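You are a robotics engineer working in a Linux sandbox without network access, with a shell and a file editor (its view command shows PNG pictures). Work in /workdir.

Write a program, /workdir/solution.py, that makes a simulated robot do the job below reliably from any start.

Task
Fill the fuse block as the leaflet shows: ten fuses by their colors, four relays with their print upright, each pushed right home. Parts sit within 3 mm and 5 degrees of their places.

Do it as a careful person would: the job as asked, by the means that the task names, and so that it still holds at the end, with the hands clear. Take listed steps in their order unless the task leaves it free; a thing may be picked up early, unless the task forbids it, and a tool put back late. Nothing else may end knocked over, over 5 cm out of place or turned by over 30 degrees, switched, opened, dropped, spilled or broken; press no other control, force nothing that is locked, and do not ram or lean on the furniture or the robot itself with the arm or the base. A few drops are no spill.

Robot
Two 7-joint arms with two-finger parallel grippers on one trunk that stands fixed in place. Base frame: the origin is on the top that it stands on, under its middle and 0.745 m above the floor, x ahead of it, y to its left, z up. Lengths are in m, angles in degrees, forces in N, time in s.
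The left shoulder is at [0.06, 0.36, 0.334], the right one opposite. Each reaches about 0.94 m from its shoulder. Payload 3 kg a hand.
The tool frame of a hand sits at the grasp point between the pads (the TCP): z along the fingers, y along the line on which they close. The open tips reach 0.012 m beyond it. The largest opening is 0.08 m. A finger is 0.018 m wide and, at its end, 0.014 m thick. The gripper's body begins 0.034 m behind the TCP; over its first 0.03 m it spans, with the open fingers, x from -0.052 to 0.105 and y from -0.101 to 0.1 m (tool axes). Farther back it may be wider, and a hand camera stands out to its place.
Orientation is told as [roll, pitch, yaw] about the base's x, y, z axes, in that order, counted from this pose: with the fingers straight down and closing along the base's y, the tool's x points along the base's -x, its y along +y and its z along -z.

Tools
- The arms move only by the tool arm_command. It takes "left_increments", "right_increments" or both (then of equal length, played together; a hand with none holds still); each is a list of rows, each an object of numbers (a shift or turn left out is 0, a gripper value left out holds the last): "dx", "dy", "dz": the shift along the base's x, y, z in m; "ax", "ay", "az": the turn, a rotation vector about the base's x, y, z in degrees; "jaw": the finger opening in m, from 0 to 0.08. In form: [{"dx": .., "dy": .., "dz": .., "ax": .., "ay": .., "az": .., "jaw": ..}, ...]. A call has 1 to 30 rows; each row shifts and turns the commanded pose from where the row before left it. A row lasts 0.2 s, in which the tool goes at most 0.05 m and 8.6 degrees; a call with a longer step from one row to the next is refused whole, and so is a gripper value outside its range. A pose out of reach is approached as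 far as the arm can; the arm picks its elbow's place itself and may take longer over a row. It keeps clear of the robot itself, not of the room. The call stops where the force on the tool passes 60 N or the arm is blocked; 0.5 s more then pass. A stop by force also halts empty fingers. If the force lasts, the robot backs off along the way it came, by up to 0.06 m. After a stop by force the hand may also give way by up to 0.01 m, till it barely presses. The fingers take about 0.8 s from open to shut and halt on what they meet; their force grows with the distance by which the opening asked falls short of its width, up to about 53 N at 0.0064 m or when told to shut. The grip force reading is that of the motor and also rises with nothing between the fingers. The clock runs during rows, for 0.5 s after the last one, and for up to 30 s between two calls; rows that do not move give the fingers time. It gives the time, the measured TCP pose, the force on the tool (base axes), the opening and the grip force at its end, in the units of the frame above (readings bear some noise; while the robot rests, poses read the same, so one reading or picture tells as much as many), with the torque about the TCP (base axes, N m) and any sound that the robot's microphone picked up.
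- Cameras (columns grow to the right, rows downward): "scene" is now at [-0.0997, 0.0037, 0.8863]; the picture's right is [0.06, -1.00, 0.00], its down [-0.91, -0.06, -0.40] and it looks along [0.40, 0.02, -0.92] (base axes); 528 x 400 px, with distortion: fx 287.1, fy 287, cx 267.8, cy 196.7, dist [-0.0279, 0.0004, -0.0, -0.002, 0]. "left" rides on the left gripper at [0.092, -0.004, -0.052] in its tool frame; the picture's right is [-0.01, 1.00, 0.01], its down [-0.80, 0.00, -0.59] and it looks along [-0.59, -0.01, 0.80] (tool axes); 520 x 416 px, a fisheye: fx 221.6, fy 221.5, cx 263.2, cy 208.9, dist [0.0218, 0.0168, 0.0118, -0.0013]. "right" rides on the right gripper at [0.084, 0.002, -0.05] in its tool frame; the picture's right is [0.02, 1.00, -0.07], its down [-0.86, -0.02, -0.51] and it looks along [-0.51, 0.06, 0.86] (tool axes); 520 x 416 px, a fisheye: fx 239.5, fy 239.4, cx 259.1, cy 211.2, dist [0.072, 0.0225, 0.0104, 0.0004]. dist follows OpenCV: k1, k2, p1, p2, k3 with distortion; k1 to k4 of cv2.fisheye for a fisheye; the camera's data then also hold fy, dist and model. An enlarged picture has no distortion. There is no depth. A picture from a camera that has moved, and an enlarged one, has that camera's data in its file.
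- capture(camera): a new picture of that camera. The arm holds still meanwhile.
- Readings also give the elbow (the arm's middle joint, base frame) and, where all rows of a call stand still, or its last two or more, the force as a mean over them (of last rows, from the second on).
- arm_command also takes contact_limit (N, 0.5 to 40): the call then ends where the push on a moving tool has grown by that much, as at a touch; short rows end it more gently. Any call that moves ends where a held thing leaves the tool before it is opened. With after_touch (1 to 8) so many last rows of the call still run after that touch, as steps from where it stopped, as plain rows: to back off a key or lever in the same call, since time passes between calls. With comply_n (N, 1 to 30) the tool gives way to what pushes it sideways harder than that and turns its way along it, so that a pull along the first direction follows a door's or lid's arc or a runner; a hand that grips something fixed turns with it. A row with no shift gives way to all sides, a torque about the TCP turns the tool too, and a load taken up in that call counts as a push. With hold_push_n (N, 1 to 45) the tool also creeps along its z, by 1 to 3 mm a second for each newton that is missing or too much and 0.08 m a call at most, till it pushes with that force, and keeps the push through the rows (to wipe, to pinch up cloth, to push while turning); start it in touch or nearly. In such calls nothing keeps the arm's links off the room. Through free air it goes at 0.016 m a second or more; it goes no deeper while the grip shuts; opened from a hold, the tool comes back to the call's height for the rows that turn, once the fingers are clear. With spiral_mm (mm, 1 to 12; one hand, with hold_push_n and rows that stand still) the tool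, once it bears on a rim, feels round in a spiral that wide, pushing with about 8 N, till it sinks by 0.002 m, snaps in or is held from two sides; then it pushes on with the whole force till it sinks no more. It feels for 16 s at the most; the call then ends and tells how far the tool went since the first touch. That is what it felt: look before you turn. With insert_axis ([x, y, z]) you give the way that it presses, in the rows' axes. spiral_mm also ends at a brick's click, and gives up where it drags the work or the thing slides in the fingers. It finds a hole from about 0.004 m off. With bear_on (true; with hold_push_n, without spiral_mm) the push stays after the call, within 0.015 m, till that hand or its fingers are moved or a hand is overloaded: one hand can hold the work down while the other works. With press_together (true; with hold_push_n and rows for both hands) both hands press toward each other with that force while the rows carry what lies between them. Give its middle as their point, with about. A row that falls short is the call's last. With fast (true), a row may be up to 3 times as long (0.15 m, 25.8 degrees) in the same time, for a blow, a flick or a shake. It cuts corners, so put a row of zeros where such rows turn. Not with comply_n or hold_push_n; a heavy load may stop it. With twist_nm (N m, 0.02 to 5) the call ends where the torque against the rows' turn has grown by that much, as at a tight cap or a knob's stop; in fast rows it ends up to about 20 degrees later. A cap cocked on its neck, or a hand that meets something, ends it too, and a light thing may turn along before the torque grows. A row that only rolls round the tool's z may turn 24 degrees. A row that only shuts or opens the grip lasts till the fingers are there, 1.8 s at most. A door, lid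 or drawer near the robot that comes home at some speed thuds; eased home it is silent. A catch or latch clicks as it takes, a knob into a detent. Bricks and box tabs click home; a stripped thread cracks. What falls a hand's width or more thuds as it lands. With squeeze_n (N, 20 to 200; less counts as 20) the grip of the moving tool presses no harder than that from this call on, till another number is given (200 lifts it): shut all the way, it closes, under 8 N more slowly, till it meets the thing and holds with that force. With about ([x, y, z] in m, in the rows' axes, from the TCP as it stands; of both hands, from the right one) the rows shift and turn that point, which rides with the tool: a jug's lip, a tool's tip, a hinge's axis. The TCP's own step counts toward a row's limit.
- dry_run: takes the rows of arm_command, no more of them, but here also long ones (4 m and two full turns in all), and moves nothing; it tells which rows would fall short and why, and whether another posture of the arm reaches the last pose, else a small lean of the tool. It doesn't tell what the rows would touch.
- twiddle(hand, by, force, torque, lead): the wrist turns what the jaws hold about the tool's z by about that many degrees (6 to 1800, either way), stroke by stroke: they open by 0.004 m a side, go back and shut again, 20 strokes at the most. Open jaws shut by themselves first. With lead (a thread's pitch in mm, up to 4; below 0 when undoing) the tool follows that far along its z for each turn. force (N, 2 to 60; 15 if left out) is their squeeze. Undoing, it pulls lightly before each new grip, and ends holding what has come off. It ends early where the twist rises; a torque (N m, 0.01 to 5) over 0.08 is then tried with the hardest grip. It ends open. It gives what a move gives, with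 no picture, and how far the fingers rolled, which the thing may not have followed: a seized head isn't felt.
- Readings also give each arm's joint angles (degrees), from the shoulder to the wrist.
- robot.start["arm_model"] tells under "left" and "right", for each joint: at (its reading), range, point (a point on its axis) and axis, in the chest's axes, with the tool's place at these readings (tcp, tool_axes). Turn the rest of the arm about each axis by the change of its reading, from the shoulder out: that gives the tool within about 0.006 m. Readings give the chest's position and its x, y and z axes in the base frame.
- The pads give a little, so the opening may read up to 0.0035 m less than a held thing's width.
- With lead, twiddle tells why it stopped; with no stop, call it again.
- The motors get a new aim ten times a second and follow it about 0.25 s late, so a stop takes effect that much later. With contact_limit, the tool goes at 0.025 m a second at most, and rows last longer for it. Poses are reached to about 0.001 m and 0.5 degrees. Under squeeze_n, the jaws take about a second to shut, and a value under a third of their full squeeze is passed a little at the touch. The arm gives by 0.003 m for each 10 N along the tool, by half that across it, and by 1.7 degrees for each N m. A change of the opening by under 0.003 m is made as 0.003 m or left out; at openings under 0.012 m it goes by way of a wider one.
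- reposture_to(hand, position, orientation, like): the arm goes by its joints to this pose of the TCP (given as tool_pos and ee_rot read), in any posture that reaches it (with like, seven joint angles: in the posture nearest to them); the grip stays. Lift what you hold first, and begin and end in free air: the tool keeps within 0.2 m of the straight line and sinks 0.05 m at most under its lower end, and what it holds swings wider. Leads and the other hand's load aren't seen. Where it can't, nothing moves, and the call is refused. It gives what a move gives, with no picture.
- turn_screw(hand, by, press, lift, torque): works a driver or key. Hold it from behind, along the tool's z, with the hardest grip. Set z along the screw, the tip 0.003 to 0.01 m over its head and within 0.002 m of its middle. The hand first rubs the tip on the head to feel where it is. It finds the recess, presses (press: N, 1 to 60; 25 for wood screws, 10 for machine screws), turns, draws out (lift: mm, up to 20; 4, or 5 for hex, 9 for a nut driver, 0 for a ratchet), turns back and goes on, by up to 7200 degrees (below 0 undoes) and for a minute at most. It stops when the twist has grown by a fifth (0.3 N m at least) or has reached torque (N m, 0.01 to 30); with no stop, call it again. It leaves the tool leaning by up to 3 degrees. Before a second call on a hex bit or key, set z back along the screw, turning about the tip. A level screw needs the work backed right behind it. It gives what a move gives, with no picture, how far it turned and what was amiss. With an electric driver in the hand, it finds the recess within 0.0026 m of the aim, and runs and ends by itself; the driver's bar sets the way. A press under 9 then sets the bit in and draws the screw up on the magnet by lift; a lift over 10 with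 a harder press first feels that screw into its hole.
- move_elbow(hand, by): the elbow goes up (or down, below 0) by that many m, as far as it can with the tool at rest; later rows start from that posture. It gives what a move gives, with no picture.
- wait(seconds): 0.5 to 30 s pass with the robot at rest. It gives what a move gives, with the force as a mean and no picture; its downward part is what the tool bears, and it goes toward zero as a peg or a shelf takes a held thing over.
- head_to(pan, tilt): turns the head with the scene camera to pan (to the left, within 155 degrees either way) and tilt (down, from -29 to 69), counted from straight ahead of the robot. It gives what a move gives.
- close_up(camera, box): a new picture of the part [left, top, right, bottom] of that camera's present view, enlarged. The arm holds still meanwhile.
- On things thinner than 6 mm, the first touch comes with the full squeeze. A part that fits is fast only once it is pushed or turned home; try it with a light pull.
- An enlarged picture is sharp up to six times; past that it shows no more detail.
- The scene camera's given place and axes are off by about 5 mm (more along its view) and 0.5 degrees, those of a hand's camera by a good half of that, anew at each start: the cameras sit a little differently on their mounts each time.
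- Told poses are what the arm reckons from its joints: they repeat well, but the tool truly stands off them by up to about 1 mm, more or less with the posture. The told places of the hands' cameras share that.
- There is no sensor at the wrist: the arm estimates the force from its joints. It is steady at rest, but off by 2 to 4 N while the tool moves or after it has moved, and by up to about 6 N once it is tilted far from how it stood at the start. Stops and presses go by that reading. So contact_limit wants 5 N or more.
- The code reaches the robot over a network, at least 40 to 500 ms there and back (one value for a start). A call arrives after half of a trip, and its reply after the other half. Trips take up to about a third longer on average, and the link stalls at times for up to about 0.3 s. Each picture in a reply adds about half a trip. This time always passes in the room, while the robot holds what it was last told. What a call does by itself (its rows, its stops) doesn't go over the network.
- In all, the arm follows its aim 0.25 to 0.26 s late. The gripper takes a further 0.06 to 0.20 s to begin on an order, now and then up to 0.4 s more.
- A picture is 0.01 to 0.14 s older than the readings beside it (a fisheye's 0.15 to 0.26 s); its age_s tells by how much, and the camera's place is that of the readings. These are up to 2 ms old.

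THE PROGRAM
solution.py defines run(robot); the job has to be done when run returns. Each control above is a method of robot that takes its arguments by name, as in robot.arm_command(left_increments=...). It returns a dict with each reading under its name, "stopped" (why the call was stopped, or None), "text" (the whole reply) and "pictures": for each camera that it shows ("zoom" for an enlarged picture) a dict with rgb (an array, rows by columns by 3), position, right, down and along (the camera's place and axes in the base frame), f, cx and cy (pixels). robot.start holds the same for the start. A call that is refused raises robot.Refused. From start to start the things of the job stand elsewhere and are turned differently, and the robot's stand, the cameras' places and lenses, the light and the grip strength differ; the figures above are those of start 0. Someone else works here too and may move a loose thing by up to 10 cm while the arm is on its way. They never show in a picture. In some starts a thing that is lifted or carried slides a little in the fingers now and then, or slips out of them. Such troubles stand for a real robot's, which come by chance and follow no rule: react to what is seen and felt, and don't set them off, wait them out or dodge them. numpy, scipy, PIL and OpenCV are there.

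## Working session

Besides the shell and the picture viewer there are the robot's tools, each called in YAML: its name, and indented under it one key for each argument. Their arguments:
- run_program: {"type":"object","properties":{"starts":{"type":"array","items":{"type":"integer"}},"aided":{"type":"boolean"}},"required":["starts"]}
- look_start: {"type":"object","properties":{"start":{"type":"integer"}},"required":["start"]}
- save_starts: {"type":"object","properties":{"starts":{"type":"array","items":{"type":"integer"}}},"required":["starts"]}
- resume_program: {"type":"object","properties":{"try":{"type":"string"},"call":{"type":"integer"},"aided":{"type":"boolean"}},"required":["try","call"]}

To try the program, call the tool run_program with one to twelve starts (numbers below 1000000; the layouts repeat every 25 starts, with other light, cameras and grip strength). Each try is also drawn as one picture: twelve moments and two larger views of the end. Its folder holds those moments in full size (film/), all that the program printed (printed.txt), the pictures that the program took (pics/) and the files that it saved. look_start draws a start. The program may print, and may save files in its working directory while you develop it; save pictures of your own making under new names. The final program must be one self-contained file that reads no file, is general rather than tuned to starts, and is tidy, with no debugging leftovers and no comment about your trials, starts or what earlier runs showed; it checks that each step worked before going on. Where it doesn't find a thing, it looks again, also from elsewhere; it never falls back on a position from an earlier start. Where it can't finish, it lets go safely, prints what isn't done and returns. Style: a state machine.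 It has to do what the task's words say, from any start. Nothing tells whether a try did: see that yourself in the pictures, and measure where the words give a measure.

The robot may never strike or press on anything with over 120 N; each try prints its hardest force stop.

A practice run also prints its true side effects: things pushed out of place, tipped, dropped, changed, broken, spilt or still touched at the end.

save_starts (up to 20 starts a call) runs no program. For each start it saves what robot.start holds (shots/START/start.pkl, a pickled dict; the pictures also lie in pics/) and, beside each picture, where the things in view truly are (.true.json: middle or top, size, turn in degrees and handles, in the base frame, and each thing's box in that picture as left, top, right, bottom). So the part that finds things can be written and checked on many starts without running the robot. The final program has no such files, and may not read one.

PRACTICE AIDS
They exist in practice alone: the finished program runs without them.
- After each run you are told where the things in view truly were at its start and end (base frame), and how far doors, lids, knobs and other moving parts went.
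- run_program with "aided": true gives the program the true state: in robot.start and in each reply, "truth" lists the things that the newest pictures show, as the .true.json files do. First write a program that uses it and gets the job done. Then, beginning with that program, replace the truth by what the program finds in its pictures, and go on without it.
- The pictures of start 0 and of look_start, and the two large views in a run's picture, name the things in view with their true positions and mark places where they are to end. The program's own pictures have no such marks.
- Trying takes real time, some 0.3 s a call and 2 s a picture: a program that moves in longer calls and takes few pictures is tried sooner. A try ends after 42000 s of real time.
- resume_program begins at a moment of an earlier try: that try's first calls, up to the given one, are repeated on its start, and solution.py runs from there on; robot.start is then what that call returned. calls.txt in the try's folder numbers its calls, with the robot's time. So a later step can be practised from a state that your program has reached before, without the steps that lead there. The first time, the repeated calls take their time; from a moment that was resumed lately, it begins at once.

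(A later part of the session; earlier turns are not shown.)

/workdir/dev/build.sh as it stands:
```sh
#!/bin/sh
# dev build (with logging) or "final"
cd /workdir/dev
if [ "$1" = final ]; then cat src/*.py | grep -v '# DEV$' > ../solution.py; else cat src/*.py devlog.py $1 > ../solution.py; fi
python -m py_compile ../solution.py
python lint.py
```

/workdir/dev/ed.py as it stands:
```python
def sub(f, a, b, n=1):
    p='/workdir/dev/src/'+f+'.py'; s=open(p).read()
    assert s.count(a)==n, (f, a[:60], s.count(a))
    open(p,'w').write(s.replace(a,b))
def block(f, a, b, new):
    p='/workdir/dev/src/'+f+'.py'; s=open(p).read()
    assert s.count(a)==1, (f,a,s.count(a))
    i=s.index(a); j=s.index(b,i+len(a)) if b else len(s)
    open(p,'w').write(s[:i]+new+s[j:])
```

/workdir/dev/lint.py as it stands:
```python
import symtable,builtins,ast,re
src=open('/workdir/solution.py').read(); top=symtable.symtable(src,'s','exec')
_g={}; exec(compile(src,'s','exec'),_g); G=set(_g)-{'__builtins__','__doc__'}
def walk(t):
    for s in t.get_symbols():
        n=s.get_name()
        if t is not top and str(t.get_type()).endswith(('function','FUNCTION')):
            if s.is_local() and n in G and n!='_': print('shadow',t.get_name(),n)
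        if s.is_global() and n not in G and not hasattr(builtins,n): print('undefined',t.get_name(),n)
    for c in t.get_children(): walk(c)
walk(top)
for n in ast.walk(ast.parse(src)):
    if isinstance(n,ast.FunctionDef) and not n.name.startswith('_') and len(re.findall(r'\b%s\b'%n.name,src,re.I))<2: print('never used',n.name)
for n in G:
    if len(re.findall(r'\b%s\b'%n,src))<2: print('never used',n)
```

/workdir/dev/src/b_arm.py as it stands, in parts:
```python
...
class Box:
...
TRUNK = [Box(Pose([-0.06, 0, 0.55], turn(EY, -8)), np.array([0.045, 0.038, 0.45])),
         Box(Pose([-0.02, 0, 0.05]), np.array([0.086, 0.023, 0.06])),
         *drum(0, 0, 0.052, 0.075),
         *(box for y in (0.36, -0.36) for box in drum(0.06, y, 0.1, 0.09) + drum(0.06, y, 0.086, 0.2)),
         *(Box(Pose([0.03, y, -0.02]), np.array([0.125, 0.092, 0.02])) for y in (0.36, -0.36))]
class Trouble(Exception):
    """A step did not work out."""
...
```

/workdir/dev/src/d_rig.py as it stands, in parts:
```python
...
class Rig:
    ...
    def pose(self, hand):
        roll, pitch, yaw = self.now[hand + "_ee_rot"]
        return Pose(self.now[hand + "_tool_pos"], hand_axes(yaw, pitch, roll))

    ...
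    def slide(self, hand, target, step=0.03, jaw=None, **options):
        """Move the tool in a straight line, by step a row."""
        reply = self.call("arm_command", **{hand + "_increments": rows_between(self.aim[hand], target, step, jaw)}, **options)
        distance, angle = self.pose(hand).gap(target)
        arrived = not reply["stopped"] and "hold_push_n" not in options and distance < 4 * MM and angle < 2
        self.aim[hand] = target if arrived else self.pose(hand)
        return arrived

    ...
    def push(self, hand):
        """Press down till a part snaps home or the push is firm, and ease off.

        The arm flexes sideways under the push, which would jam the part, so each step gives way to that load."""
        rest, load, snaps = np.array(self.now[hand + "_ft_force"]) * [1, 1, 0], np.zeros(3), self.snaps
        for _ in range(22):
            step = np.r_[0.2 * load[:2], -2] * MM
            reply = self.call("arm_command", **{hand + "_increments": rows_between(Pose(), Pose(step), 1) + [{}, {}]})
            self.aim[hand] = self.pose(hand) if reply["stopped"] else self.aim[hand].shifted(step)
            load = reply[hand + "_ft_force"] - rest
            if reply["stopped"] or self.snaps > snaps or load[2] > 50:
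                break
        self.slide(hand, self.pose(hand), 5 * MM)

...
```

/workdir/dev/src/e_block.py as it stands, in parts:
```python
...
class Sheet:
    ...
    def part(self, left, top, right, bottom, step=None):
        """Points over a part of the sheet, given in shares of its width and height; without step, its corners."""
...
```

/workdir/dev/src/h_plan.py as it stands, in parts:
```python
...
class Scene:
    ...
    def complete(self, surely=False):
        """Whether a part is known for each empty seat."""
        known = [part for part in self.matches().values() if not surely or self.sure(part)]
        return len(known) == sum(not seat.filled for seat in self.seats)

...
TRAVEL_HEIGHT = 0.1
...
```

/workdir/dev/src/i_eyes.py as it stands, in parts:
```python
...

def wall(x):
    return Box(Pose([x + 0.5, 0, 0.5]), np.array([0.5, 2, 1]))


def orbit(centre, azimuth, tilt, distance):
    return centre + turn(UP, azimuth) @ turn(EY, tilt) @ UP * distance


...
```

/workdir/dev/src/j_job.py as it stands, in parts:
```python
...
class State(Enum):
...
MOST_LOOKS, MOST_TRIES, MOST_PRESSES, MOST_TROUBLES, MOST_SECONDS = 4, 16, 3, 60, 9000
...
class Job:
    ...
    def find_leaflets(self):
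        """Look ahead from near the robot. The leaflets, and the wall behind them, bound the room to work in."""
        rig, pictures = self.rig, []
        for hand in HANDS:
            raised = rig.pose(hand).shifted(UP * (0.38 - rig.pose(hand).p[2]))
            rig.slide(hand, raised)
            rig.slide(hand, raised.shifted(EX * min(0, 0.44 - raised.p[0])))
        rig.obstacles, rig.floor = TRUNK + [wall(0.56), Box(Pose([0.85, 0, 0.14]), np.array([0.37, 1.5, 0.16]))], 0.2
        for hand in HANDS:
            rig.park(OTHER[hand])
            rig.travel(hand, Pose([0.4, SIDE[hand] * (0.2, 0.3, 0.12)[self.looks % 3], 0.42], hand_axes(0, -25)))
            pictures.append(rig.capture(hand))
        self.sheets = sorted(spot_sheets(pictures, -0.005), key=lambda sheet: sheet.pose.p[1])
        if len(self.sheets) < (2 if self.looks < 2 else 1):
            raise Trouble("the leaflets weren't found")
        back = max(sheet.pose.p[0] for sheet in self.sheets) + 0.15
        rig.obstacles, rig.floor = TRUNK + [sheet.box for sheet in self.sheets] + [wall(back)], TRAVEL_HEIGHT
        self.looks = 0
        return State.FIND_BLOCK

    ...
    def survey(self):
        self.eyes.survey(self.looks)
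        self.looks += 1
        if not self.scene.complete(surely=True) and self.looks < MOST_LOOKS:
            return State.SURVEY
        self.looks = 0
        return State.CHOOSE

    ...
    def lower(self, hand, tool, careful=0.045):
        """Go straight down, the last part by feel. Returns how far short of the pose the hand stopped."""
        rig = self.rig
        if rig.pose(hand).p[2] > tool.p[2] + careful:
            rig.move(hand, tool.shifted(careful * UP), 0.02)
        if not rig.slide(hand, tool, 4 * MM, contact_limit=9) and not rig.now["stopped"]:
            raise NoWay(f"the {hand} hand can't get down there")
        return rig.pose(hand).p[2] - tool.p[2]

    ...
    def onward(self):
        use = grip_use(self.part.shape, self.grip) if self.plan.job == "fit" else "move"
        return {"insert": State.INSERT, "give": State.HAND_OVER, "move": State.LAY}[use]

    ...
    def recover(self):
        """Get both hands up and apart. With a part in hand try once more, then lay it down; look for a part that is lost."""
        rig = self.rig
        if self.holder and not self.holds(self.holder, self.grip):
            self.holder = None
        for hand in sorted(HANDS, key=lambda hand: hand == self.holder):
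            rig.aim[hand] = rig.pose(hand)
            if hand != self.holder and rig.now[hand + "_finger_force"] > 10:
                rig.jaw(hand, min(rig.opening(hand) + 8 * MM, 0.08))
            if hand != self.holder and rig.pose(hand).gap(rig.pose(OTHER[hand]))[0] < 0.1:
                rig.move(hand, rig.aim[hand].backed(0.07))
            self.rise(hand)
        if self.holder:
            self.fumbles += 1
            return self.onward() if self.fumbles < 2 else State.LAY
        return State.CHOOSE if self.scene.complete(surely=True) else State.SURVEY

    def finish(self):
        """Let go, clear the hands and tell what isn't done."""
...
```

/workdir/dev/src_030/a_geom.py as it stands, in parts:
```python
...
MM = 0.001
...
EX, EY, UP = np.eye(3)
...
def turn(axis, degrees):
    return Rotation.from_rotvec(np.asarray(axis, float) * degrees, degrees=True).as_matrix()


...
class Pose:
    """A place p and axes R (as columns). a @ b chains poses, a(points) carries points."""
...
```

```bash
cd /workdir && cat dev/src/g_scene.py; cat dev/fake.py; cat dev/sim.py; cat dev/chk.py; cat dev/devlog.py
```

```text
# ---------------------------------------------------------------- colours, and what the leaflet says

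@dataclass(eq=False)
class Seat:
    kind: str
    number: int
    colour: np.ndarray
    step: int = 0
    filled: bool = False
    snapped: bool = False
    home: bool = False
    tries: int = 0
    layings: int = 0
    presses: int = 0

    def __str__(self):
        return f"{self.kind} {self.number + 1} from the left"


def chroma(rgb):
    """Colours as points in a plane: grey at the origin, the hue as the direction."""
    r, g, b = np.moveaxis(np.asarray(rgb, float), -1, 0)
    return np.stack([r - (g + b) / 2, 0.866 * (g - b)], -1) / (np.max(rgb, -1, keepdims=True) + 15)


def colour_gap(a, b):
    a, b = (v / max(np.linalg.norm(v), 0.25) for v in (a, b))
    return float(((a - b) ** 2).sum())


def on_white(image):
    """A picture of paper, scaled so that the paper is white."""
    return image * 240 / np.percentile(image.reshape(-1, 3), 80, axis=0)


def blobs(mask, least):
    """The pixels (row, column) of each patch of a mask, largest patch first."""
    labels, _ = ndimage.label(mask)
    patches = [np.argwhere(labels[part] == index + 1) + [part[0].start, part[1].start]
               for index, part in enumerate(ndimage.find_objects(labels))]
    return sorted((patch for patch in patches if len(patch) >= least), key=len, reverse=True)


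def read_plan(picture, sheet):
    """The seats with their colours, from the leaflet's view from above."""
    image = blur(on_white(picture.sample(sheet.part(*PLAN_PANEL, step=0.3 * MM))), 1)
    dark = image.max(-1) < np.percentile(image.max(-1), 12) + 38
    shapes = blobs(ndimage.binary_fill_holes(dark) & ~dark, 120)[:14]
    shapes = [s for row in (shapes[:4], shapes[4:]) for s in sorted(row, key=lambda s: s[:, 1].mean())]
    places = np.vstack(list(SEATS.values()))
    if len(shapes) == len(places):
        model, middles = places + UP, np.array([s.mean(0) for s in shapes])
        if abs(model @ np.linalg.lstsq(model, middles, rcond=None)[0] - middles).max() < 6:
            names = [(kind, number) for kind in SEATS for number in range(len(SEATS[kind]))]
            return [Seat(*name, np.median(chroma(image[tuple(shape.T)]), 0)) for name, shape in zip(names, shapes)]
    raise Trouble("the leaflet's plan can't be read")


def read_steps(picture, sheet, seats):
    """Give each seat the step whose panel has its part as the icon at the top right. Returns the seats in order."""
    image = blur(on_white(picture.sample(sheet.part(0, 0, 1.05, 1, step=0.7 * MM))), 0.7)
    colours = chroma(image)
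    patches = blobs((np.linalg.norm(colours, axis=-1) > 0.2) & (image.min(-1) < 130), 25)
    icons = {}
    for step in range(1, 7):
        corner = np.array([0.12 + 0.295 * (step // 3), 0.27 + 0.31 * (step % 3)]) * image.shape[:2]
        patch = next((p for p in patches if len(p) < 700 and np.linalg.norm((p.mean(0) - corner) / [22, 60]) < 1), None)
        if patch is None:
            raise Trouble("the leaflet's steps can't be read")
        narrow, long = np.linalg.eigvalsh(np.cov(patch.T))
        icons[step] = ("relay" if narrow > 0.5 * long else "fuse", np.median(colours[tuple(patch.T)], 0))
    for seat in seats:
        seat.step = min(icons, key=lambda step: 9 * (icons[step][0] != seat.kind) + colour_gap(icons[step][1], seat.colour))
    if len({seat.step for seat in seats}) < len(icons):
        raise Trouble("the leaflet's steps don't match its plan")
    return sorted(seats, key=lambda seat: seat.step)


# ---------------------------------------------------------------- the table

RACKS = np.array([[64, 58, 9], [48, 52, 9]]) * MM


def find_racks(pictures, low, high, block):
    """The two slabs in which fuses and relays may stand."""
    racks = []
    for half in RACKS * block.scale:
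        score, x, y, yaw = max(find_tops(pictures, low, high, block.table + 2 * half[2], half[:2]), default=[0] * 4)
        if score > 0.38:
            racks.append(Box(Pose([x, y, block.table + half[2]], turn(UP, yaw)), half + MM * np.array([1, 1, 0])))
    return racks


class TableMap:
    """The table from above: where it is bare wood, and where something stands that isn't known."""
    STEP = 2.5 * MM

    def __init__(self, pictures, low, high, table, known):
        self.table = table
        self.points = plane(Pose([0, 0, table + 0.01]), *(np.arange(a, b, self.STEP) for a, b in zip(low, high)))
        layers = np.full((len(pictures), *self.points.shape), np.inf, np.float32)
        for layer, picture in zip(layers, pictures):
            seen = picture.shows(self.points)
            layer[seen] = np.log(picture.sample(self.points)[seen] / picture.mount.white + 10)
        views = np.isfinite(layers).sum(0, keepdims=True)
        image = np.nan_to_num(np.take_along_axis(np.sort(layers, 0), views // 2, 0)[0], posinf=0)
        wood = free = ~self.taken(known) & (views[0, ..., 0] > 0)
        for _ in range(5):
            off = image - np.median(image[wood], 0)
            spread = np.cov(off[wood].T) + 0.1 ** 2 + 0.015 ** 2 * np.eye(3)
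            strange = np.sqrt((off @ np.linalg.inv(spread) * off).sum(-1))
            wood = free & (strange < np.percentile(strange[free], 60))
        self.bare = ndimage.binary_opening(strange < 4.5, iterations=2)
        outline = cv2.convexHull(blobs(self.bare, 1)[0][:, ::-1].astype(np.int32))
        top = cv2.fillConvexPoly(np.zeros(self.bare.shape, np.uint8), outline, 1)
        self.inside = ndimage.distance_transform_edt(np.pad(top, 1))[1:-1, 1:-1] * self.STEP

    def taken(self, known):
        covered = np.any([box.hides(self.points - 0.01 * UP, 50 * UP) for box in known], 0)
        return ndimage.binary_dilation(covered, iterations=6)

    def foreign(self, known):
        return ndimage.binary_opening((self.inside > 0.01) & ~self.bare & ~self.taken(known))

    def box(self, patch, margin, height):
        places = self.points[tuple(patch.T)][:, :2]
        return Box(Pose([*(places.min(0) + places.max(0)) / 2, self.table]), np.r_[np.ptp(places, axis=0) / 2 + margin, height])

    def bulky(self, known):
        """Boxes round the things that are so wide that they may well be tall."""
        solid = ndimage.binary_fill_holes(ndimage.binary_closing(self.foreign(known), iterations=2))
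        cores = (ndimage.distance_transform_edt(solid) * self.STEP > 0.045) & (self.inside > 0.07)
        return [self.box(core, 0.05, 0.15) for core in blobs(cores, 1)]

    def clutter(self, known):
        boxes = []
        for patch in blobs(self.foreign(known), 6):
            height = min(1.2 * self.STEP * min(cv2.minAreaRect(patch.astype(np.int32))[1]), 0.058)
            boxes += [self.box(strip, 4 * MM, height) for strip in np.array_split(patch, 1 + np.ptp(patch[:, 0]) // 8)]
        return boxes

    def spots(self):
        """Points well inside the table's top."""
        return self.points[::4, ::4][self.inside[::4, ::4] > 0.07]
from lib import *
class FakeRobot:
    def __init__(s,r): s.start=pickle.load(open(f'/workdir/runs/{r}/start.pkl','rb'))
res=pickle.load(open('res0.pkl','rb'))+pickle.load(open('res1.pkl','rb'))
import os
def setup(r):
    rig=Rig(FakeRobot(r)); c=f'/workdir/dev/cache_{r}.pkl'
    if not os.path.exists(c):
        w=data(r); b=w['blk']; sc=Scene(b,w['shs']); ps=[w['P'][n] for n in w['marks']['survey'] if w['P'][n].k is None]
        low=[0.03,b.pose.p[1]-0.45]; high=[0.6,b.pose.p[1]+0.65]
        s=min(w['shs'],key=lambda s:s.pose.p[1]); a,c2=[w['P'][n] for n in w['marks']['leaf']]; sc.seats=read_steps(a,s,read_plan(c2,s))
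        sc.racks=find_racks(ps,low,high,b)
        for x in res:
            if x['r']==r:
                sh=sc.shapes[x['t']['name'].split()[-1]]; q=Pose(*x['q']); L=[w['P'][n] for n in w['marks']['look'][x['i']]]
                if sh.name=='relay': q=upright_print(L,sh,q) or q
                sc.parts.append(Part(sh,q,x['s2'],Fitter(L,q.p).colour(sh,q))); sc.parts[-1].name=x['t']['colour']
        sc.clutter,sc.spots=map_table(ps,low,high,b.table,sc.obstacles())
        pickle.dump(sc,open(c,'wb'))
    old=pickle.load(open(c,'rb')); sc=Scene(old.block,old.sheets)
    for k in ('seats','parts','racks','clutter','spots'): setattr(sc,k,getattr(old,k))
    for p in sc.parts: p.shape=sc.shapes[p.shape.name]
    rig.obstacles=TRUNK+[s.box for s in sc.sheets]+[wall(max(s.pose.p[0] for s in sc.sheets)+0.15)]
    return None,rig,sc,Planner(rig,sc)
if __name__=='__main__':
  for r in (RUNS[int(sys.argv[1])::2] if len(sys.argv[1])==1 else sys.argv[1:]):
    w,rig,sc,pl=setup(r); o=[]; t=time.time()
    def tag(p,q,a):
        t={'fit':'.','move':'M','pinch':'P','wipe':'W1' if a.opening else 'W2'}[a.job] if a else 'X'
        if a.cost>7 or q is not p or t[0] in 'PW': t+=':%s%.0f%s(%.2f,%.2f)'%('n'*(q is not p),a.cost,p.shape.name[0],*p.pose.p[:2])
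        return t
    for p in list(sc.parts):
        if pl.cramped(p): o.append('!'+tag(p,*pl.fetch(p,None))); sc.parts.remove(p)
    for seat in sc.seats:
        p=sc.matches().get(seat)
        if p: o.append(tag(p,*pl.fetch(p,seat))); sc.parts.remove(p)
        seat.filled=True; pl.forget()
    print(r[9:],'%ds'%(time.time()-t),*o,flush=True)
"""Offline kinematic run of the whole Job with ideal perception. usage: sim.py <0|1|runs..> [-s seed] [-v]"""
from fake import *
import lib
V='-v' in sys.argv
def log(*a):
    if V: print(*a,flush=True)
lib.log=log; lib.print=lambda *a: None
class Refused(Exception): pass
class Kin:
    Refused=Refused
    def __init__(s,rig): s.rig=rig; s.q={h:rig.parked[h].copy() for h in HANDS}; s.P={h:PARKED[h] for h in HANDS}; s.o={h:0.08 for h in HANDS}; s.t=0; s.carry=[]; s.job=None
    def reply(s,text=''):
        o=dict(stopped=None,text=text,time_s=s.t)
        for h in HANDS:
            o[h+'_tool_pos']=s.P[h].p; o[h+'_ee_rot']=Rotation.from_matrix(s.P[h].R@FINGERS_DOWN).as_euler('xyz',degrees=True); o[h+'_joint angles']=s.q[h]
            o[h+'_opening']=s.o[h]; o[h+'_finger_force']=0; o[h+'_ft_force']=[0,0,0]
        return o
    def reposture_to(s,hand,position,orientation,like):
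        if s.job.holder==hand: s.carry.append(s.rig.chain[hand].tools(np.linspace(s.q[hand],like,8))[0])
        s.q[hand]=np.array(like); s.P[hand]=Pose(position,hand_axes(*orientation[::-1])); s.t+=2.6; return s.reply()
    def arm_command(s,**k):
        h='left' if 'left_increments' in k else 'right'; c=s.rig.chain[h]; s.t+=0.9
        for r in k[h+'_increments']:
            g=lambda *n:np.array([r.get(x,0) for x in n]); P=Pose(s.P[h].p+g('dx','dy','dz'),turn(g('ax','ay','az'),1)@s.P[h].R); s.t+=0.2
            m=lib.JOINT_MARGIN; lib.JOINT_MARGIN=m*0.3; q,ok=c.solve(P.p[None],P.R[None],s.q[h][None],True); lib.JOINT_MARGIN=m
            s.short=not ok[0]
            if not ok[0]: break
            s.q[h]=q[0]; s.P[h]=P; s.o[h]=r.get('jaw',s.o[h])
        return s.reply('heard: snap' if 'spiral_mm' in k else '')
    def dry_run(s,**k):
        keep=dict(s.q),dict(s.P),s.t; h='left' if 'left_increments' in k else 'right'; s.arm_command(**k); ok=s.P[h].gap(keep[1][h])[0]<1e-4 and not s.short; s.q,s.P,s.t=keep
        if not ok: s.job.ev.append('dry')
        return dict(text='ok' if ok else 'would fall short')
class SimEyes(Eyes):
    def close_up(s,hand,centre,reach):
        class P: pose=s.rig.pose(hand)@s.rig.mount[hand].told
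        return P
    def confirm(s,hand,part): return True
    def study(s,shape,pose):
        n=len(s.views_of(pose.p)); p=s.job.part; new=Part(shape,pose,0.7,p.colour,True)
        if n<3: s.job.ev.append('v%d'%n)
        s.job.world[s.job.world.index(p)]=new; return new
    def survey(s,attempt): s.scene.parts=[p for p in s.job.world]; s.job.ev.append('S')
class SimJob(Job):
    def holds(s,hand,grip): return s.rig.opening(hand)==0
    def look_at_grip(s,hands=None): s.part.print_read=True
    def lower(s,hand,tool,careful=0.045):
        return super().lower(hand,tool,careful)+(6*MM if s.plan.job=='wipe' else 0)
    def inspect(s):
        for t in s.scene.seats: t.home=t.filled
        return State.FINISH
    def after_trouble(s,state):
        s.ev.append('T(%s:%s)'%(state.name,sys.exc_info()[1])); return super().after_trouble(state) if s.troubles<6 else State.END
for nm,tg in dict(lay='L',drag='D',hand_over='h',insert='').items():
    def mk(nm,tg):
        def f(s):
            r=getattr(Job,nm)(s)
            if nm=='insert':
                if s.seat.filled: s.world.remove(s.part); s.ev.append('. ')
            else: s.ev.append(tg if nm!='drag' else 'P' if s.plan.job=='pinch' else 'W')
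            return r
        return f
    setattr(SimJob,nm,mk(nm,tg))
def make(r,seed):
    _,rig,sc,pl=setup(r); rnd=np.random.default_rng(seed); sc.spots=sc.spots[np.min([box.distance(sc.spots) for box in sc.clutter + TRUNK], 0) > 0.035]
    b=Box(Pose([0.31,sc.block.pose.p[1]+0.62,0]),np.array([0.14,0.09,0.15])); sc.bulky=[b]; rig.obstacles.append(b)
    if seed:
        for kind in ('fuse','relay'):
            ps=[p for p in sc.parts if p.shape.name==kind]; cols=[p.colour for p in ps]
            for p,i in zip(ps,rnd.permutation(len(ps))):
                p.colour=cols[i]
                if kind=='relay': p.pose=p.pose@Pose(R=turn(UP,90*rnd.integers(4)))
    for p in sc.parts: p.score=0.7
    k=Kin(rig); start=rig.robot; job=SimJob(start); rig.robot=k; rig.now=k.reply(); rig.aim=dict(k.P); k.job=job
    job.rig,job.scene,job.planner,job.eyes=rig,sc,pl,SimEyes(rig,sc); job.eyes.job=job; job.world=list(sc.parts); job.ev=[]
    job.find_leaflets=lambda:State.CHOOSE
    return job,k
if __name__=='__main__':
    seed=int(sys.argv[sys.argv.index('-s')+1]) if '-s' in sys.argv else 0
    for r in (RUNS[int(sys.argv[1])::2] if len(sys.argv[1])==1 else [a for a in sys.argv[1:] if 'start' in a]):
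        t=time.time(); job,k=make(r,seed); n=len(job.world); job.run(); C=np.vstack(k.carry); y=job.scene.block.pose.p[1]
        print(r[9:],'%d/%d'%(sum(s.filled for s in job.scene.seats),n),'cpu%d sim%d'%(time.time()-t,k.t),'carry %.0fm x%.2f..%.2f y%.2f..%.2f z%.2f'%(sum(np.linalg.norm(np.diff(c,axis=0),axis=1).sum() for c in k.carry),C[:,0].min(),C[:,0].max(),C[:,1].min()-y,C[:,1].max()-y,C[:,2].max()),''.join(job.ev),flush=True)
import sys,glob,re
for d in sorted(sum((glob.glob(f'/workdir/runs/{a}*') for a in sys.argv[1:] if a[0]!='-'),[])):
    L=open(d+'/log.txt').read().split('\n'); ev=[]; n=0; st=''
    code=dict(SURVEY='S',DRAG='D',PICK='p',LAY='L',HAND_OVER='h',INSERT='I',PRESS='!',INSPECT='?',RECOVER='R',FIND_BLOCK='B',FIND_LEAFLETS='F',READ_LEAFLET='r')
    notes=[]; ent=[]; seat=[]
    for l in L:
        m=re.match(r'\s+#(\d+)',l)
        if m: n=m[1]
        if l.startswith('=='): st=l.split()[1]; ev.append(' ' if st=='CHOOSE' else code.get(st,''))
        elif l.startswith('TROUBLE'): notes.append(f'#{n} '+l[8:110])
        elif l.startswith('ENTERED'): ent.append(l.split()[1])
        elif l.startswith('INSERTED False'): notes.append(f'#{n} '+l)
        elif l.startswith('SEAT '): seat.append((float(l.split('left ')[1].split()[0]),float(l.rstrip(' ]').split()[-1].split('[')[-1])))
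        elif m and re.search(r'passed|thud|pop|blocked|fall short|left the|out of reach|crack| N\b',l): notes.append(f'#{n} {st} '+re.sub(r'.*\] ','',l).replace('hand would fall short','short').replace('out of reach, approached as far as the arm can','oor')[:130].strip())
    print(d.split('/')[-1],''.join(ev)); print('  entered',*ent,'| seat min score %.2f heights %.1f..%.1f'%(min(s for s,_ in seat),min(h for _,h in seat),max(h for _,h in seat)) if seat else '', 'refused',sum('REFUSED' in l for l in L))
    for x in notes[:12]: print('   ',x)


# ---- DEV ONLY
import pickle, time
def log(*a):
    with open('log.txt', 'a') as f: _print(*a, file=f)
def _extra(o): return ' | '.join(l.replace('; the commanded pose is now the measured one','').replace('the force on the tool changed by as much as was asked','TOUCH').replace('(the readings are from after the stop)','').replace('tool went since the first touch','went') for l in o['text'].split('\n') if not l.startswith(('left_','right_','left joints','right joints','chest','head','time','stops so far')))
_call = Rig.call
_n = [0]; _t0 = time.time()
def _logged(self, name, **k):
    t0 = time.time()
    try: o = _call(self, name, **k)
    except Trouble as e:
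        log('   REFUSED', name, e, {a: np.round(b, 3).tolist() for a, b in k.items() if a in ('position', 'orientation', 'like', 'box')}); raise
    _n[0] += 1
    h = k.get('hand') or k.get('camera') or ('left' if 'left_increments' in k else 'right')
    if name in ('capture', 'close_up'):
        pic = list(o['pictures'].values())[0]
        pickle.dump(dict(pic=pic, hand=h, now={a: b for a, b in self.now.items() if a not in ('pictures', 'truth', 'arm_model')}, truth=o.get('truth'),
                         err={a: (m.error.p, m.error.R) for a, m in self.mount.items()}), open('p%04d.pkl' % _n[0], 'wb'))
        log('   #%d' % _n[0], name, h, k.get('box', ''), 'wall %d cpu %d' % (time.time() - _t0, time.process_time()))
    elif name == 'dry_run': log('   #%d dry' % _n[0], o['text'])
    else:
        log('   #%d %.1f' % (_n[0], o['time_s']), name[:5], h[0], o[h+'_tool_pos'], o[h+'_ee_rot'], o[h+'_opening'], o[h+'_ft_force'], [int(x) for x in o[h+'_joint angles']],
            'dq %.0f' % abs(np.array(k['like'])-o[h+'_joint angles']).max() if 'like' in k else '', _extra(o))
    return o
Rig.call = _logged
_print = print
def print(*a):
    log('PRINT', *a)
    if str(a[0]).startswith(('Done', 'Not done')): _print(*a)
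MOST_SECONDS = 4200
def _plain(o):
    if isinstance(o, (list, tuple)): return [_plain(x) for x in o]
    if isinstance(o, Shape): return ('Shape', o.name)
    if isinstance(o, (Pose, Box, Block, Sheet, Seat, Part, Scene)): return (type(o).__name__, {k: _plain(v) for k, v in vars(o).items() if k != 'shapes'})
    return o
_choose = Job.choose
def _saving(self):
    pickle.dump(dict(scene=_plain(self.scene), now={a: b for a, b in self.rig.now.items() if a not in ('pictures', 'truth')}, white={h: m.white for h, m in self.rig.mount.items()},
                     obstacles=_plain(self.rig.obstacles)), open('s%04d.pkl' % _n[0], 'wb'))
    if not getattr(self, '_saved', 0):
        self._saved = 1; pickle.dump(dict(self.rig.robot.start), open('start.pkl', 'wb'))
    return _choose(self)
Job.choose = _saving
```

```bash
cd /workdir && cat dev/src/e_block.py; cat dev/src/c_cam.py; cat dev/ed.py
```

```text
# ---------------------------------------------------------------- the block and the leaflet

# The block's frame: origin on its top amid the fuse row, x to the right along that row, y toward the relays.
BLOCK_HEIGHT = 0.0403
BLOCK_MIDDLE, BLOCK_HALF = np.array([0, 0.026, -0.02]), np.array([0.121, 0.066, 0.02])
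SEATS = {"relay": np.array([[(i - 1.5) * 0.056, 0.0579, 0] for i in range(4)]),
         "fuse": np.array([[(i - 4.5) * 0.022, 0, 0] for i in range(10)])}
# The outlines printed round the slots: x, y, width, length.
SLOTS = np.array([[x, y + dy * MM, 3.3 * MM, 10.2 * MM] for x, y, _ in SEATS["fuse"] for dy in (-8.2, 8.2)]
                 + [[x + dx * MM, y + dy * MM, w * MM, h * MM] for x, y, _ in SEATS["relay"] for dx, dy, w, h in
                    ((-8.4, 0, 3.1, 8.3), (8.4, 0, 3.1, 8.3), (0, 8.6, 8.3, 3.1), (0, -6.4, 3.1, 8.3))])
SLOT_MIDDLES = np.c_[SLOTS[:, :2], np.zeros(len(SLOTS))]
SHEET_SIZE, SHEET_LEAN = np.array([0.42, 0.306]), 60.0
PLAN_PANEL = (0.62, 0.66, 1.02, 1.0)


@dataclass
class Block:
    pose: Pose
    scale: float = 1.0

    @property
    def table(self):
        return self.pose.p[2] - BLOCK_HEIGHT * self.scale

    @property
    def boxes(self):
        """The body, the four lugs and the three cable stubs."""
        pieces = [(BLOCK_MIDDLE, BLOCK_HALF + [2 * MM, 2 * MM, 0])]
        pieces += [(BLOCK_MIDDLE + [x, y, -0.016], [0.013, 0.012, 0.004]) for x, y in grid((-0.098, 0.098), (-0.076, 0.076))]
        pieces += [(BLOCK_MIDDLE + [x, 0.072, -0.005], [0.01, 0.008, 0.015]) for x in (-0.049, 0, 0.049)]
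        return [Box(Pose(self.at(middle), self.pose.R), np.array(half) * self.scale) for middle, half in pieces]

    def at(self, points):
        return self.pose(np.asarray(points) * self.scale)


def plane(pose, xs, ys):
    """Points of a plane as an image: xs along its rows, ys down its columns."""
    return pose.p + np.asarray(xs)[None, :, None] * pose.R[:, 0] + np.asarray(ys)[:, None, None] * pose.R[:, 1]


def span(half, step):
    count = int(round(half / step))
    return np.arange(-count, count + 1) * step


def blur(image, sigma):
    return cv2.GaussianBlur(np.asarray(image, np.float32), (0, 0), sigma)


def best_match(image, template):
    """How well a template fits at best, and there its shift (column, row) from the middle of the image."""
    scores = cv2.matchTemplate(np.asarray(image, np.float32), np.asarray(template, np.float32), cv2.TM_CCOEFF_NORMED)
    _, score, _, (col, row) = cv2.minMaxLoc(scores[1:-1, 1:-1])
    near = scores[row:row + 3, col:col + 3]
    fine = [np.clip((a - c) / min(2 * (a - 2 * b + c), -1e-9), -1, 1) for a, b, c in (near[1], near[:, 1])]
    return score, np.array([col, row]) + 1 + fine - (np.array(scores.shape[::-1]) - 1) / 2


def outlines(xs, ys, slots, width):
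    off = [np.maximum(abs(xs[None] - x) - w / 2, abs(ys[:, None] - y) - h / 2) for x, y, w, h in slots]
    return np.exp(-(np.min(off, 0) / width) ** 2)


def spot_block(picture):
    """A rough place of the block in a wide picture: a colourless, dark slab with rows of light print."""
    step = 3 * MM
    xs, ys = span(0.135, step), span(0.08, step) + BLOCK_MIDDLE[1]
    inside = (abs(xs[None]) < BLOCK_HALF[0]) & (abs(ys[:, None] - BLOCK_MIDDLE[1]) < BLOCK_HALF[1])
    ratings = (abs(xs[None]) < 0.108) & (abs(ys[:, None] + 0.025) < 0.007)
    marks = ratings + 0.7 * outlines(xs, ys, SLOTS, 2 * MM)
    template = blur(np.dstack([marks, 0.4 * inside, 0.3 * (inside - 0.6 * marks)]), 1)
    gray = picture.rgb.mean(-1).astype(np.float32)
    ground = cv2.morphologyEx(gray, cv2.MORPH_OPEN, np.ones((7, 7)))
    tint = np.log(blur(picture.rgb, 1) + 10)
    tint = tint[..., 0] - tint[..., 2]
    cues = np.dstack([np.clip(2 * np.log((gray + 20) / (ground + 20)), 0, 1) * (abs(tint) < 0.35),
                      np.clip(0.5 - tint, 0, 0.4), np.clip(0.5 * (1 - ground / 150), 0, 0.3)])
    found = []
    for yaw, scale in grid(np.arange(-135, -44, 3), (0.93, 0.98, 1.03)):
        guess = Block(Pose([0.33, picture.pose.p[1], 0.035], turn(UP, yaw)), scale)
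        image = sample(cues, picture.pixels(guess.at(plane(Pose(), span(0.4, step), span(0.25, step)))))
        score, shift = best_match(image, template)
        found.append((score, Block(Pose(guess.at([*(shift * step - BLOCK_MIDDLE[:2]), 0]), guess.pose.R), scale)))
    return max(found, key=lambda item: item[0])[1]


def match_slots(picture, block, reach=0.018):
    """Find the slots' outlines within reach of where block puts them. Returns the block as seen, slots, pixels."""
    step = 0.8 * MM
    template = outlines(span(0.11, step), span(0.042, step) + 0.028, SLOTS, 1.2 * MM)
    found = []
    for yaw, scale in grid(span(4, 1), block.scale + span(0.1, 0.0125)):
        guess = Block(block.pose @ Pose(R=turn(UP, yaw)), scale)
        points = guess.at(plane(Pose(), span(0.11 + reach, step), span(0.042 + reach, step) + 0.028))
        image = picture.sample(points).mean(-1)
        image = np.clip(np.log((blur(image, 0.8) + 10) / (cv2.erode(image, np.ones((9, 9))) + 10)), 0, 0.6)
        score, shift = best_match(image, template)
        found.append((score, Block(Pose(guess.at([*shift * step, 0]), guess.pose.R), scale)))
    block = max(found, key=lambda item: item[0])[1]
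    step, slots, pixels = 0.2 * MM, [], []
    near, wide = span(7 * MM, step), span(9.4 * MM, step)
    for index, (x, y, w, h) in enumerate(SLOTS):
        points = block.at(plane(Pose(), x + wide, y + wide))
        if picture.shows(points).all():
            rim = outlines(near, near, [(0, 0, w, h)], 0.7 * MM)
            shining = np.maximum(rim, (abs(near[None]) < w / 2) & (abs(near[:, None]) < h / 2))
            image = picture.sample(points).mean(-1)
            score, shift = max(best_match(image, rim), best_match(image, shining), key=lambda item: item[0])
            if score > 0.6 and abs(shift).max() < 10:
                slots.append(index)
                pixels.append(picture.pixels(block.at([x + shift[0] * step, y + shift[1] * step, 0])))
    return block, np.array(slots, int), np.array(pixels)


def white_of_print(picture, block):
    """The camera's colour cast, from the ratings that are printed in white on the block."""
    strip = picture.sample(block.at(plane(Pose(), span(0.108, 0.5 * MM), span(0.008, 0.5 * MM) - 0.025))).reshape(-1, 3)
    colour = strip[strip.max(1) <= max(245, np.median(strip.max(1)))].mean(0)
    return colour / colour.mean()


def calibrate(sightings, block, mounts):
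    """Fit the block and both cameras' errors to sightings (picture, slots, pixels). Returns the block and the misfit."""
    def apply(x):
        for mount, error in zip(mounts, x[5:].reshape(-1, 6)):
            mount.error = Pose(error[:3] * MM, turn(error[3:], 1))
        return Block(block.pose @ Pose(x[:3] * MM, turn(UP, x[3])), block.scale + x[4] / 100)

    def misfit(x):
        guess, out = apply(x), []
        for picture, slots, pixels in sightings:
            points = guess.at(SLOT_MIDDLES[slots])
            out.append(((picture.pixels(points) - pixels) / picture.f * 0.25 / MM).ravel())
        return np.concatenate(out + [(x[5:].reshape(-1, 6) / [3, 3, 4, 0.3, 0.3, 0.3]).ravel()])

    fit = least_squares(misfit, np.zeros(5 + 6 * len(mounts)), loss="soft_l1", f_scale=0.6)
    return apply(fit.x), np.median(abs(fit.fun)) * MM


@dataclass
class Sheet:
    """A leaflet. Its frame: origin amid the lower edge, x to the right, y up the sheet."""
    pose: Pose
    size: np.ndarray
    score: float

    @property
    def box(self):
        half = np.array([self.size[0] / 2 + 0.008, self.size[1] / 2 + 0.008, 0.06])
        return Box(self.pose @ Pose([0, self.size[1] / 2, 0.004 - half[2]]), half)

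    def part(self, left, top, right, bottom, step=None):
        """Points over a part of the sheet, given in shares of its width and height; without step, its corners."""
        x0, x1 = (np.array([left, right]) - 0.5) * self.size[0]
        y0, y1 = (1 - np.array([top, bottom])) * self.size[1]
        if step is None:
            return plane(self.pose, [x0, x1], [y0, y1]).reshape(-1, 3)
        return plane(self.pose, np.arange(x0, x1, step), np.arange(y0, y1, -step))


def spot_sheets(pictures, table):
    """The leaflets: light rectangles that stand on the table and lean back."""
    step, found = 4 * MM, []
    xs, ys = span(0.95, step), np.arange(-4, 92) * step
    grays = [np.log(blur(p.rgb.min(-1), 0.7) + 20) for p in pictures]
    for yaw, x in grid(np.arange(-116, -63, 2), np.arange(0.2, 0.9, 0.006)):
        frame = Pose([x, 0, table], turn(UP, yaw) @ turn(EX, SHEET_LEAN))
        foot = plane(frame, xs, [0])[0]
        cols = np.flatnonzero(abs(foot[:, 0] - 0.53) < 0.15)
        cols = cols[(cols > 64) & (cols < len(xs) - 65)]
        if not len(cols):
            continue
        first = cols[0] - 64
        points = plane(frame, xs[first:cols[-1] + 65:4], ys[::4])
        shape = (4 * points.shape[1] - 3, 4 * points.shape[0] - 3)
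        places = np.stack(np.meshgrid(np.arange(shape[0]) / 4, np.arange(shape[1]) / 4), -1)
        across = up = 0
        for picture, gray in zip(pictures, grays):
            weight = np.exp(-((foot[first:first + shape[0], 1] - picture.pose.p[1]) / 0.3) ** 2)
            weight /= sum(np.exp(-((foot[first:first + shape[0], 1] - p.pose.p[1]) / 0.3) ** 2) for p in pictures)
            image = sample(gray, sample(picture.pixels(points), places))
            across = across + weight * np.tanh((np.roll(image, -1, 1) - np.roll(image, 1, 1)) / 0.2)
            up = up + weight * np.tanh((np.roll(image, -1, 0) - np.roll(image, 1, 0)) / 0.2)
        across, up, at = np.cumsum(across, 0), np.cumsum(up, 1), cols - first
        for w in range(46, 60):
            h = 4 + int(round(2 * w * SHEET_SIZE[1] / SHEET_SIZE[0]))
            sides = np.array([(across[h, at - w] - across[4, at - w]) / (h - 4),
                              (across[4, at + w] - across[h, at + w]) / (h - 4),
                              (up[4, at + w] - up[4, at - w]) / (2 * w), (up[h, at - w] - up[h, at + w]) / (2 * w)])
            score = sides.mean(0)
            best = score.argmax()
            found.append(Sheet(Pose(foot[cols[best]], frame.R), SHEET_SIZE * 2 * w * step / SHEET_SIZE[0], score[best]))
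    sheets = []
    for sheet in sorted(found, key=lambda s: -s.score):
        if sheet.score > 0.65 and all(np.linalg.norm(sheet.pose.p - s.pose.p) > 0.38 for s in sheets):
            sheets.append(sheet)
    return sheets


# ---------------------------------------------------------------- pictures

class Picture:
    """A hand camera's picture. Its place follows the present calibration of that camera."""

    def __init__(self, data, mount):
        self.rgb = data.get("rgb")
        self.f = np.array([data["f"], data.get("fy", data["f"])], float)
        self.c = np.array([data["cx"], data["cy"]], float)
        self.k = np.array(data["dist"], float) if data.get("model") == "fisheye" else None
        axes = np.stack([data["right"], data["down"], data["along"]], 1)
        self.told = Pose(data["position"], Rotation.from_matrix(axes).as_matrix())
        self.mount = mount

    @property
    def pose(self):
        return self.told @ self.mount.error

    def pixels(self, points, pose=None):
        pose = pose or self.pose
        q = (np.asarray(points, float) - pose.p) @ pose.R
        if self.k is None:
            return self.f * q[..., :2] / np.maximum(q[..., 2:], 1e-4) + self.c
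        r = np.maximum(np.hypot(q[..., 0], q[..., 1]), 1e-9)
        angle = np.arctan2(r, q[..., 2])
        bent = angle * np.polyval(np.r_[self.k[::-1], 1], np.minimum(angle, 1.4) ** 2)
        return self.f * q[..., :2] * (bent / r)[..., None] + self.c

    def shows(self, points, border=2):
        uv = self.pixels(points)
        return ((uv >= border) & (uv <= np.array(self.rgb.shape[1::-1]) - 1 - border)).all(-1)

    def sample(self, points):
        return sample(self.rgb, self.pixels(points))


def sample(image, uv):
    """Image values at pixel places uv (..., 2), as floats."""
    shape = uv.shape[:-1]
    places = np.clip(uv, -1e4, 1e4).reshape(-1, shape[-1], 2).astype(np.float32)
    values = cv2.remap(np.asarray(image, np.float32), places, None, cv2.INTER_LINEAR, borderMode=cv2.BORDER_REPLICATE)
    return values.reshape(shape + image.shape[2:])


class Mount:
    """How a camera sits on its hand: as told, and the error that calibration has found."""

    def __init__(self, data, tool):
        self.error, self.white = Pose(), np.ones(3)
        self.lens = Picture(data, self)
        self.told = tool.inverse() @ self.lens.told

    def tool_for(self, eye, target, yaw):
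        """The tool's pose that puts the camera at eye, looking at target."""
        along = unit(np.subtract(target, eye))
        right = turn(UP, yaw) @ EY
        right = unit(right - along * (along @ right))
        return Pose(eye, np.stack([right, np.cross(along, right), along], 1)) @ self.told.inverse()
def sub(f, a, b, n=1):
    p='/workdir/dev/src/'+f+'.py'; s=open(p).read()
    assert s.count(a)==n, (f, a[:60], s.count(a))
    open(p,'w').write(s.replace(a,b))
def block(f, a, b, new):
    p='/workdir/dev/src/'+f+'.py'; s=open(p).read()
    assert s.count(a)==1, (f,a,s.count(a))
    i=s.index(a); j=s.index(b,i+len(a)) if b else len(s)
    open(p,'w').write(s[:i]+new+s[j:])
```

```bash
cd /workdir && ls runs | tail -8; grep -n -B6 -A3 leant runs/033_start111/log.txt | cut -c1-260 | head -50; head -c 1500 runs/033_start111/calls.txt; grep -c . runs/033_start111/calls.txt; grep -n leant runs/033_start111/calls.txt | head
```

```text
032_start123
032_start124
033_start111
033_start115
033_start118
033_start119
033_start127
033_start147
318-STUDY relay [ 0.2362 -0.3122  0.0659] [ 0.07 -0.09  0.99] score 0.18 hue 28 sat 0.13 False 3
319-   #254 356.5 repos r [0.4672, -0.4921, 0.209] [0.1, -9.8, -16.3] 0.08 [-0.4, -3.1, -0.6] [-14, -12, -4, 156, -1, 26, -1] dq 1 
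320-   #255 close_up right [204, 141, 330, 267] wall 499 cpu 76
321-   #256 358.5 repos r [0.4814, -0.5416, 0.1754] [11.9, -10.8, -8.7] 0.08 [-1.4, -1.6, 0.9] [-20, -1, -4, 148, 30, 29, -43] dq 4 
322-   #257 close_up right [196, 131, 340, 275] wall 502 cpu 76
323-   #258 360.5 repos r [0.542, -0.6461, 0.2065] [31.6, 8.1, -30.2] 0.08 [-4.1, -2.8, -1.5] [-35, 18, -4, 114, 34, 65, -26] dq 2 
324:   #259 363.0 repos r [0.5553, -0.6051, 0.1183] [31.2, 37.0, -26.8] 0.08 [-2.3, -2.0, 2.5] [-36, 40, 1, 93, 24, 87, -8] dq 4 the right wrist leant on something, up to 35 N |  | stopped (right hand): the arm was blocked (hand on something outside)
325-PRINT SURVEY: the right arm stopped on its way: stopped (right hand): the arm was blocked (hand on something outside); the commanded pose is now the measured one
326-TROUBLE SURVEY the right arm stopped on its way: stopped (right hand): the arm was blocked (hand on something outside); the commanded pose is now the measured one
327-== RECOVER 
--
439-STUDY relay [ 0.3935 -0.4427  0.0282] [ 0.94 -0.33 -0.12] score 0.28 hue -99 sat 0.09 False 3
440-   #345 489.7 repos r [0.4662, -0.4908, 0.2162] [-0.2, -9.6, -16.2] 0.08 [0.1, -3.4, -3.9] [-19, -13, 2, 156, 1, 27, -2] dq 0 
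441-   #346 close_up right [205, 141, 331, 267] wall 690 cpu 119
442-   #347 491.6 repos r [0.4794, -0.54, 0.1815] [11.9, -10.7, -8.7] 0.08 [-3.7, -2.5, -0.4] [-21, -2, -3, 148, 29, 30, -42] dq 2 
443-   #348 close_up right [196, 132, 341, 276] wall 692 cpu 119
444-   #349 493.6 repos r [0.5071, -0.6345, 0.2001] [13.5, 13.6, -27.7] 0.08 [-0.6, -2.9, 1.2] [-25, 14, -10, 119, 15, 63, -15] dq 1 
445:   #350 496.1 repos r [0.5533, -0.602, 0.1254] [29.7, 37.0, -27.2] 0.08 [-4.0, -1.4, 1.1] [-36, 38, 1, 94, 24, 86, -7] dq 4 the right wrist leant on something, up to 90 N |  | stopped (right hand): the arm was blocked (hand on something outside)
446-PRINT SURVEY: the right arm stopped on its way: stopped (right hand): the arm was blocked (hand on something outside); the commanded pose is now the measured one
447-TROUBLE SURVEY the right arm stopped on its way: stopped (right hand): the arm was blocked (hand on something outside); the commanded pose is now the measured one
448-== RECOVER 
1 1.2 s arm_command
2 2.6 s arm_command
3 3.5 s arm_command
4 4.3 s arm_command
5 6.0 s reposture_to
6 7.7 s reposture_to
7 7.8 s capture
8 10.5 s reposture_to
9 12.9 s reposture_to
10 12.9 s capture
11 19.8 s reposture_to
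12 19.8 s capture
13 20.6 s close_up
14 24.4 s reposture_to
15 24.5 s close_up
16 28.2 s reposture_to
17 28.2 s close_up
18 31.0 s reposture_to
19 31.1 s close_up
20 34.0 s reposture_to
21 34.0 s close_up
22 37.3 s reposture_to
23 37.4 s close_up
24 40.7 s reposture_to
25 43.0 s reposture_to
26 44.6 s reposture_to
27 46.9 s reposture_to
28 46.9 s close_up
29 51.5 s reposture_to
30 51.6 s close_up
31 54.5 s reposture_to
32 54.5 s close_up
33 57.2 s reposture_to
34 58.8 s reposture_to
35 58.9 s close_up
36 62.0 s reposture_to
37 62.0 s close_up
38 65.4 s reposture_to
39 68.0 s reposture_to
40 71.4 s reposture_to
41 71.5 s close_up
42 71.6 s close_up
43 74.3 s reposture_to
44 74.4 s close_up
45 74.5 s close_up
46 76.4 s reposture_to
47 76.5 s close_up
48 76.6 s close_up
49 79.1 s reposture_to
50 79.2 s close_up
51 79.3 s close_up
52 81.5 s reposture_to
53 81.6 s close_up
54 81.7 s close_up
55 84.4 s reposture_to
56 86.4 s reposture_to
57 88.4 s reposture_to
58 88.5 s close_up
59 88.6 s close_up
60 90.6 s reposture_to
61 90.7 s close_up
62 90.8 s close_up
63 92.4 s reposture_to
64 92.4 s close_up
65 92.5 s close_up
66 94.4 s reposture_to
67 94.5 s close_up
68 94.6 s close_up
69 96.4 s reposture_to
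70 96.5 s close_up
71 96.6 s close_up
72 110.0 s reposture_to
731618
```

```bash
cd /workdir/dev && cp -r src src_033 && cat > e1.py <<'EOF'
from ed import *
block('i_eyes','def wall(x):','def orbit','''def wall(points, yaw=0):
    """A wall right behind some points, facing the robot but for yaw."""
    R = turn(UP, yaw)
    return Box(Pose(R @ [np.max(points @ R[:, 0]) + 0.5, 0, 0.5], R), np.array([0.5, 2, 1]))


''')
sub('j_job','wall(0.56), Box','wall(0.56 * EX), Box')
sub('j_job','''        back = max(sheet.pose.p[0] for sheet in self.sheets) + 0.15
        rig.obstacles, rig.floor = TRUNK + [sheet.box for sheet in self.sheets] + [wall(back)], TRAVEL_HEIGHT
''','''        corners = np.vstack([sheet.part(0, 0, 1, 1) for sheet in self.sheets])
        walls = [wall(corners, yaw) for yaw in (-14, -7, 0, 7, 14)]
        rig.obstacles, rig.floor = TRUNK + [sheet.box for sheet in self.sheets] + walls, TRAVEL_HEIGHT
''')
sub('j_job','''The leaflets, and the wall behind them, bound''','''The leaflets, and any wall that may stand behind them, bound''')
sub('j_job','''        if not self.scene.complete(surely=True) and self.looks < MOST_LOOKS:
''','''        if not self.scene.complete(surely=self.looks < 2) and self.looks < MOST_LOOKS:
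''')
sub('j_job','''        if not rig.slide(hand, tool, 4 * MM, contact_limit=9) and not rig.now["stopped"]:
''','''        arrived = rig.slide(hand, tool, 4 * MM, contact_limit=9)
        if not (arrived or rig.now["stopped"] or rig.now[hand + "_ft_force"][2] > 5):
''')
sub('j_job','''            return self.onward() if self.fumbles < 2 else State.LAY
''','''            return self.onward() if self.fumbles < 2 else State.LAY
        if self.seat and self.seat.filled and not (self.seat.snapped or self.seat.home) and self.seat.presses < MOST_PRESSES:
            return State.PRESS
''')
sub('d_rig','''            self.aim[hand] = self.pose(hand)
            raise Trouble(f"the {hand} arm stopped on its way''','''            self.aim[hand] = self.pose(hand)
            self.dead_ends[hand].append(posture)
            raise Trouble(f"the {hand} arm stopped on its way''')
EOF
python e1.py && sed -i 's/+\[wall(max(s.pose.p\[0\] for s in sc.sheets)+0.15)\]/+[wall(np.vstack([s.part(0,0,1,1) for s in sc.sheets]),y) for y in (-14,-7,0,7,14)]/' fake.py && grep -n "wall(" *.py src/*.py | grep -v e1.py| cut -c1-200; ./build.sh | grep -v "undefined top"; cat v.py | head -30; cat lib.py | head -20; nproc
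```

```text
fake.py:23:    rig.obstacles=TRUNK+[s.box for s in sc.sheets]+[wall(np.vstack([s.part(0,0,1,1) for s in sc.sheets]),y) for y in (-14,-7,0,7,14)]
solution_019.py:1422:def wall(x):
solution_019.py:1631:        rig.obstacles, rig.floor = TRUNK + [wall(0.56), Box(Pose([0.85, 0, 0.14]), np.array([0.37, 1.5, 0.16]))], 0.2
solution_019.py:1640:        rig.obstacles, rig.floor = TRUNK + [sheet.box for sheet in self.sheets] + [wall(back)], TRAVEL_HEIGHT
x_survey.py:1:def wall(x): return Box(Pose([x+0.5,0,0.5]),np.array([0.5,2,1]))
x_survey.py:8:    rig.obstacles+=[wall(0.56),Box(Pose([0.85,0,0.14]),np.array([0.37,1.5,0.16]))]
x_survey.py:15:    rig.obstacles=TRUNK+[s.box for s in sheets]+[wall(max(s.pose.p[0] for s in sheets)+0.15)]; rig.floor=0.1
src/i_eyes.py:5:def wall(points, yaw=0):
src/j_job.py:64:        rig.obstacles, rig.floor = TRUNK + [wall(0.56 * EX), Box(Pose([0.85, 0, 0.14]), np.array([0.37, 1.5, 0.16]))], 0.2
src/j_job.py:73:        walls = [wall(corners, yaw) for yaw in (-14, -7, 0, 7, 14)]
import pickle,cv2,numpy as np
def tile(ims,cols,out='/workdir/dev/t.png',labels=None):
    ims=[np.ascontiguousarray(i if i.ndim==3 else np.repeat(i[...,None],3,2)).astype(np.uint8) for i in ims]
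    H=max(i.shape[0] for i in ims);W=max(i.shape[1] for i in ims)
    rows=-(-len(ims)//cols); M=np.zeros((rows*H,cols*W,3),np.uint8)
    for k,i in enumerate(ims):
        r,c=divmod(k,cols); M[r*H:r*H+i.shape[0],c*W:c*W+i.shape[1]]=i[:,:,::-1]
        if labels: cv2.putText(M,str(labels[k]),(c*W+3,r*H+14),0,0.45,(0,255,255),1)
    cv2.imwrite(out,M)
def load(r): return pickle.load(open(f'/workdir/runs/{r}/saved.pkl','rb'))
import glob
def recs(r): return [pickle.load(open(f,'rb')) for f in sorted(glob.glob(f'/workdir/runs/{r}/p[0-9]*.pkl'))]
from v import *
import time,sys
for _f in sorted(glob.glob('/workdir/dev/src/*.py')): exec(compile(open(_f).read(),_f,'exec'))
np.set_printoptions(precision=4,suppress=True,linewidth=200)
class M0:
    def __init__(s): s.error=Pose()
def pics(run):
    R=recs(run); ms={h:M0() for h in HANDS}
    for h in HANDS: ms[h].error=Pose(*R[-1]['err'][h])
    out=[]
    for r,f in zip(R,sorted(glob.glob(f'/workdir/runs/{run}/p[0-9]*.pkl'))):
        p=Picture(r['pic'],ms[r['hand']]); p.rec=r; p.n=int(f[-8:-4]); out.append(p)
        h=r['hand']; ro,pi,ya=r['now'][h+'_ee_rot']; p.tool=Pose(r['now'][h+'_tool_pos'],hand_axes(ya,pi,ro)); p.opening=r['now'][h+'_opening']
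    return out,ms
def data(r):
    P,ms=pics(r); w=pickle.load(open(f'/workdir/runs/{r}/world.pkl','rb'))
    c=w.get('recal')
    if c:
        for h in HANDS: ms[h].error=Pose(*c[3][h])
    else: c=w['block']
2
```

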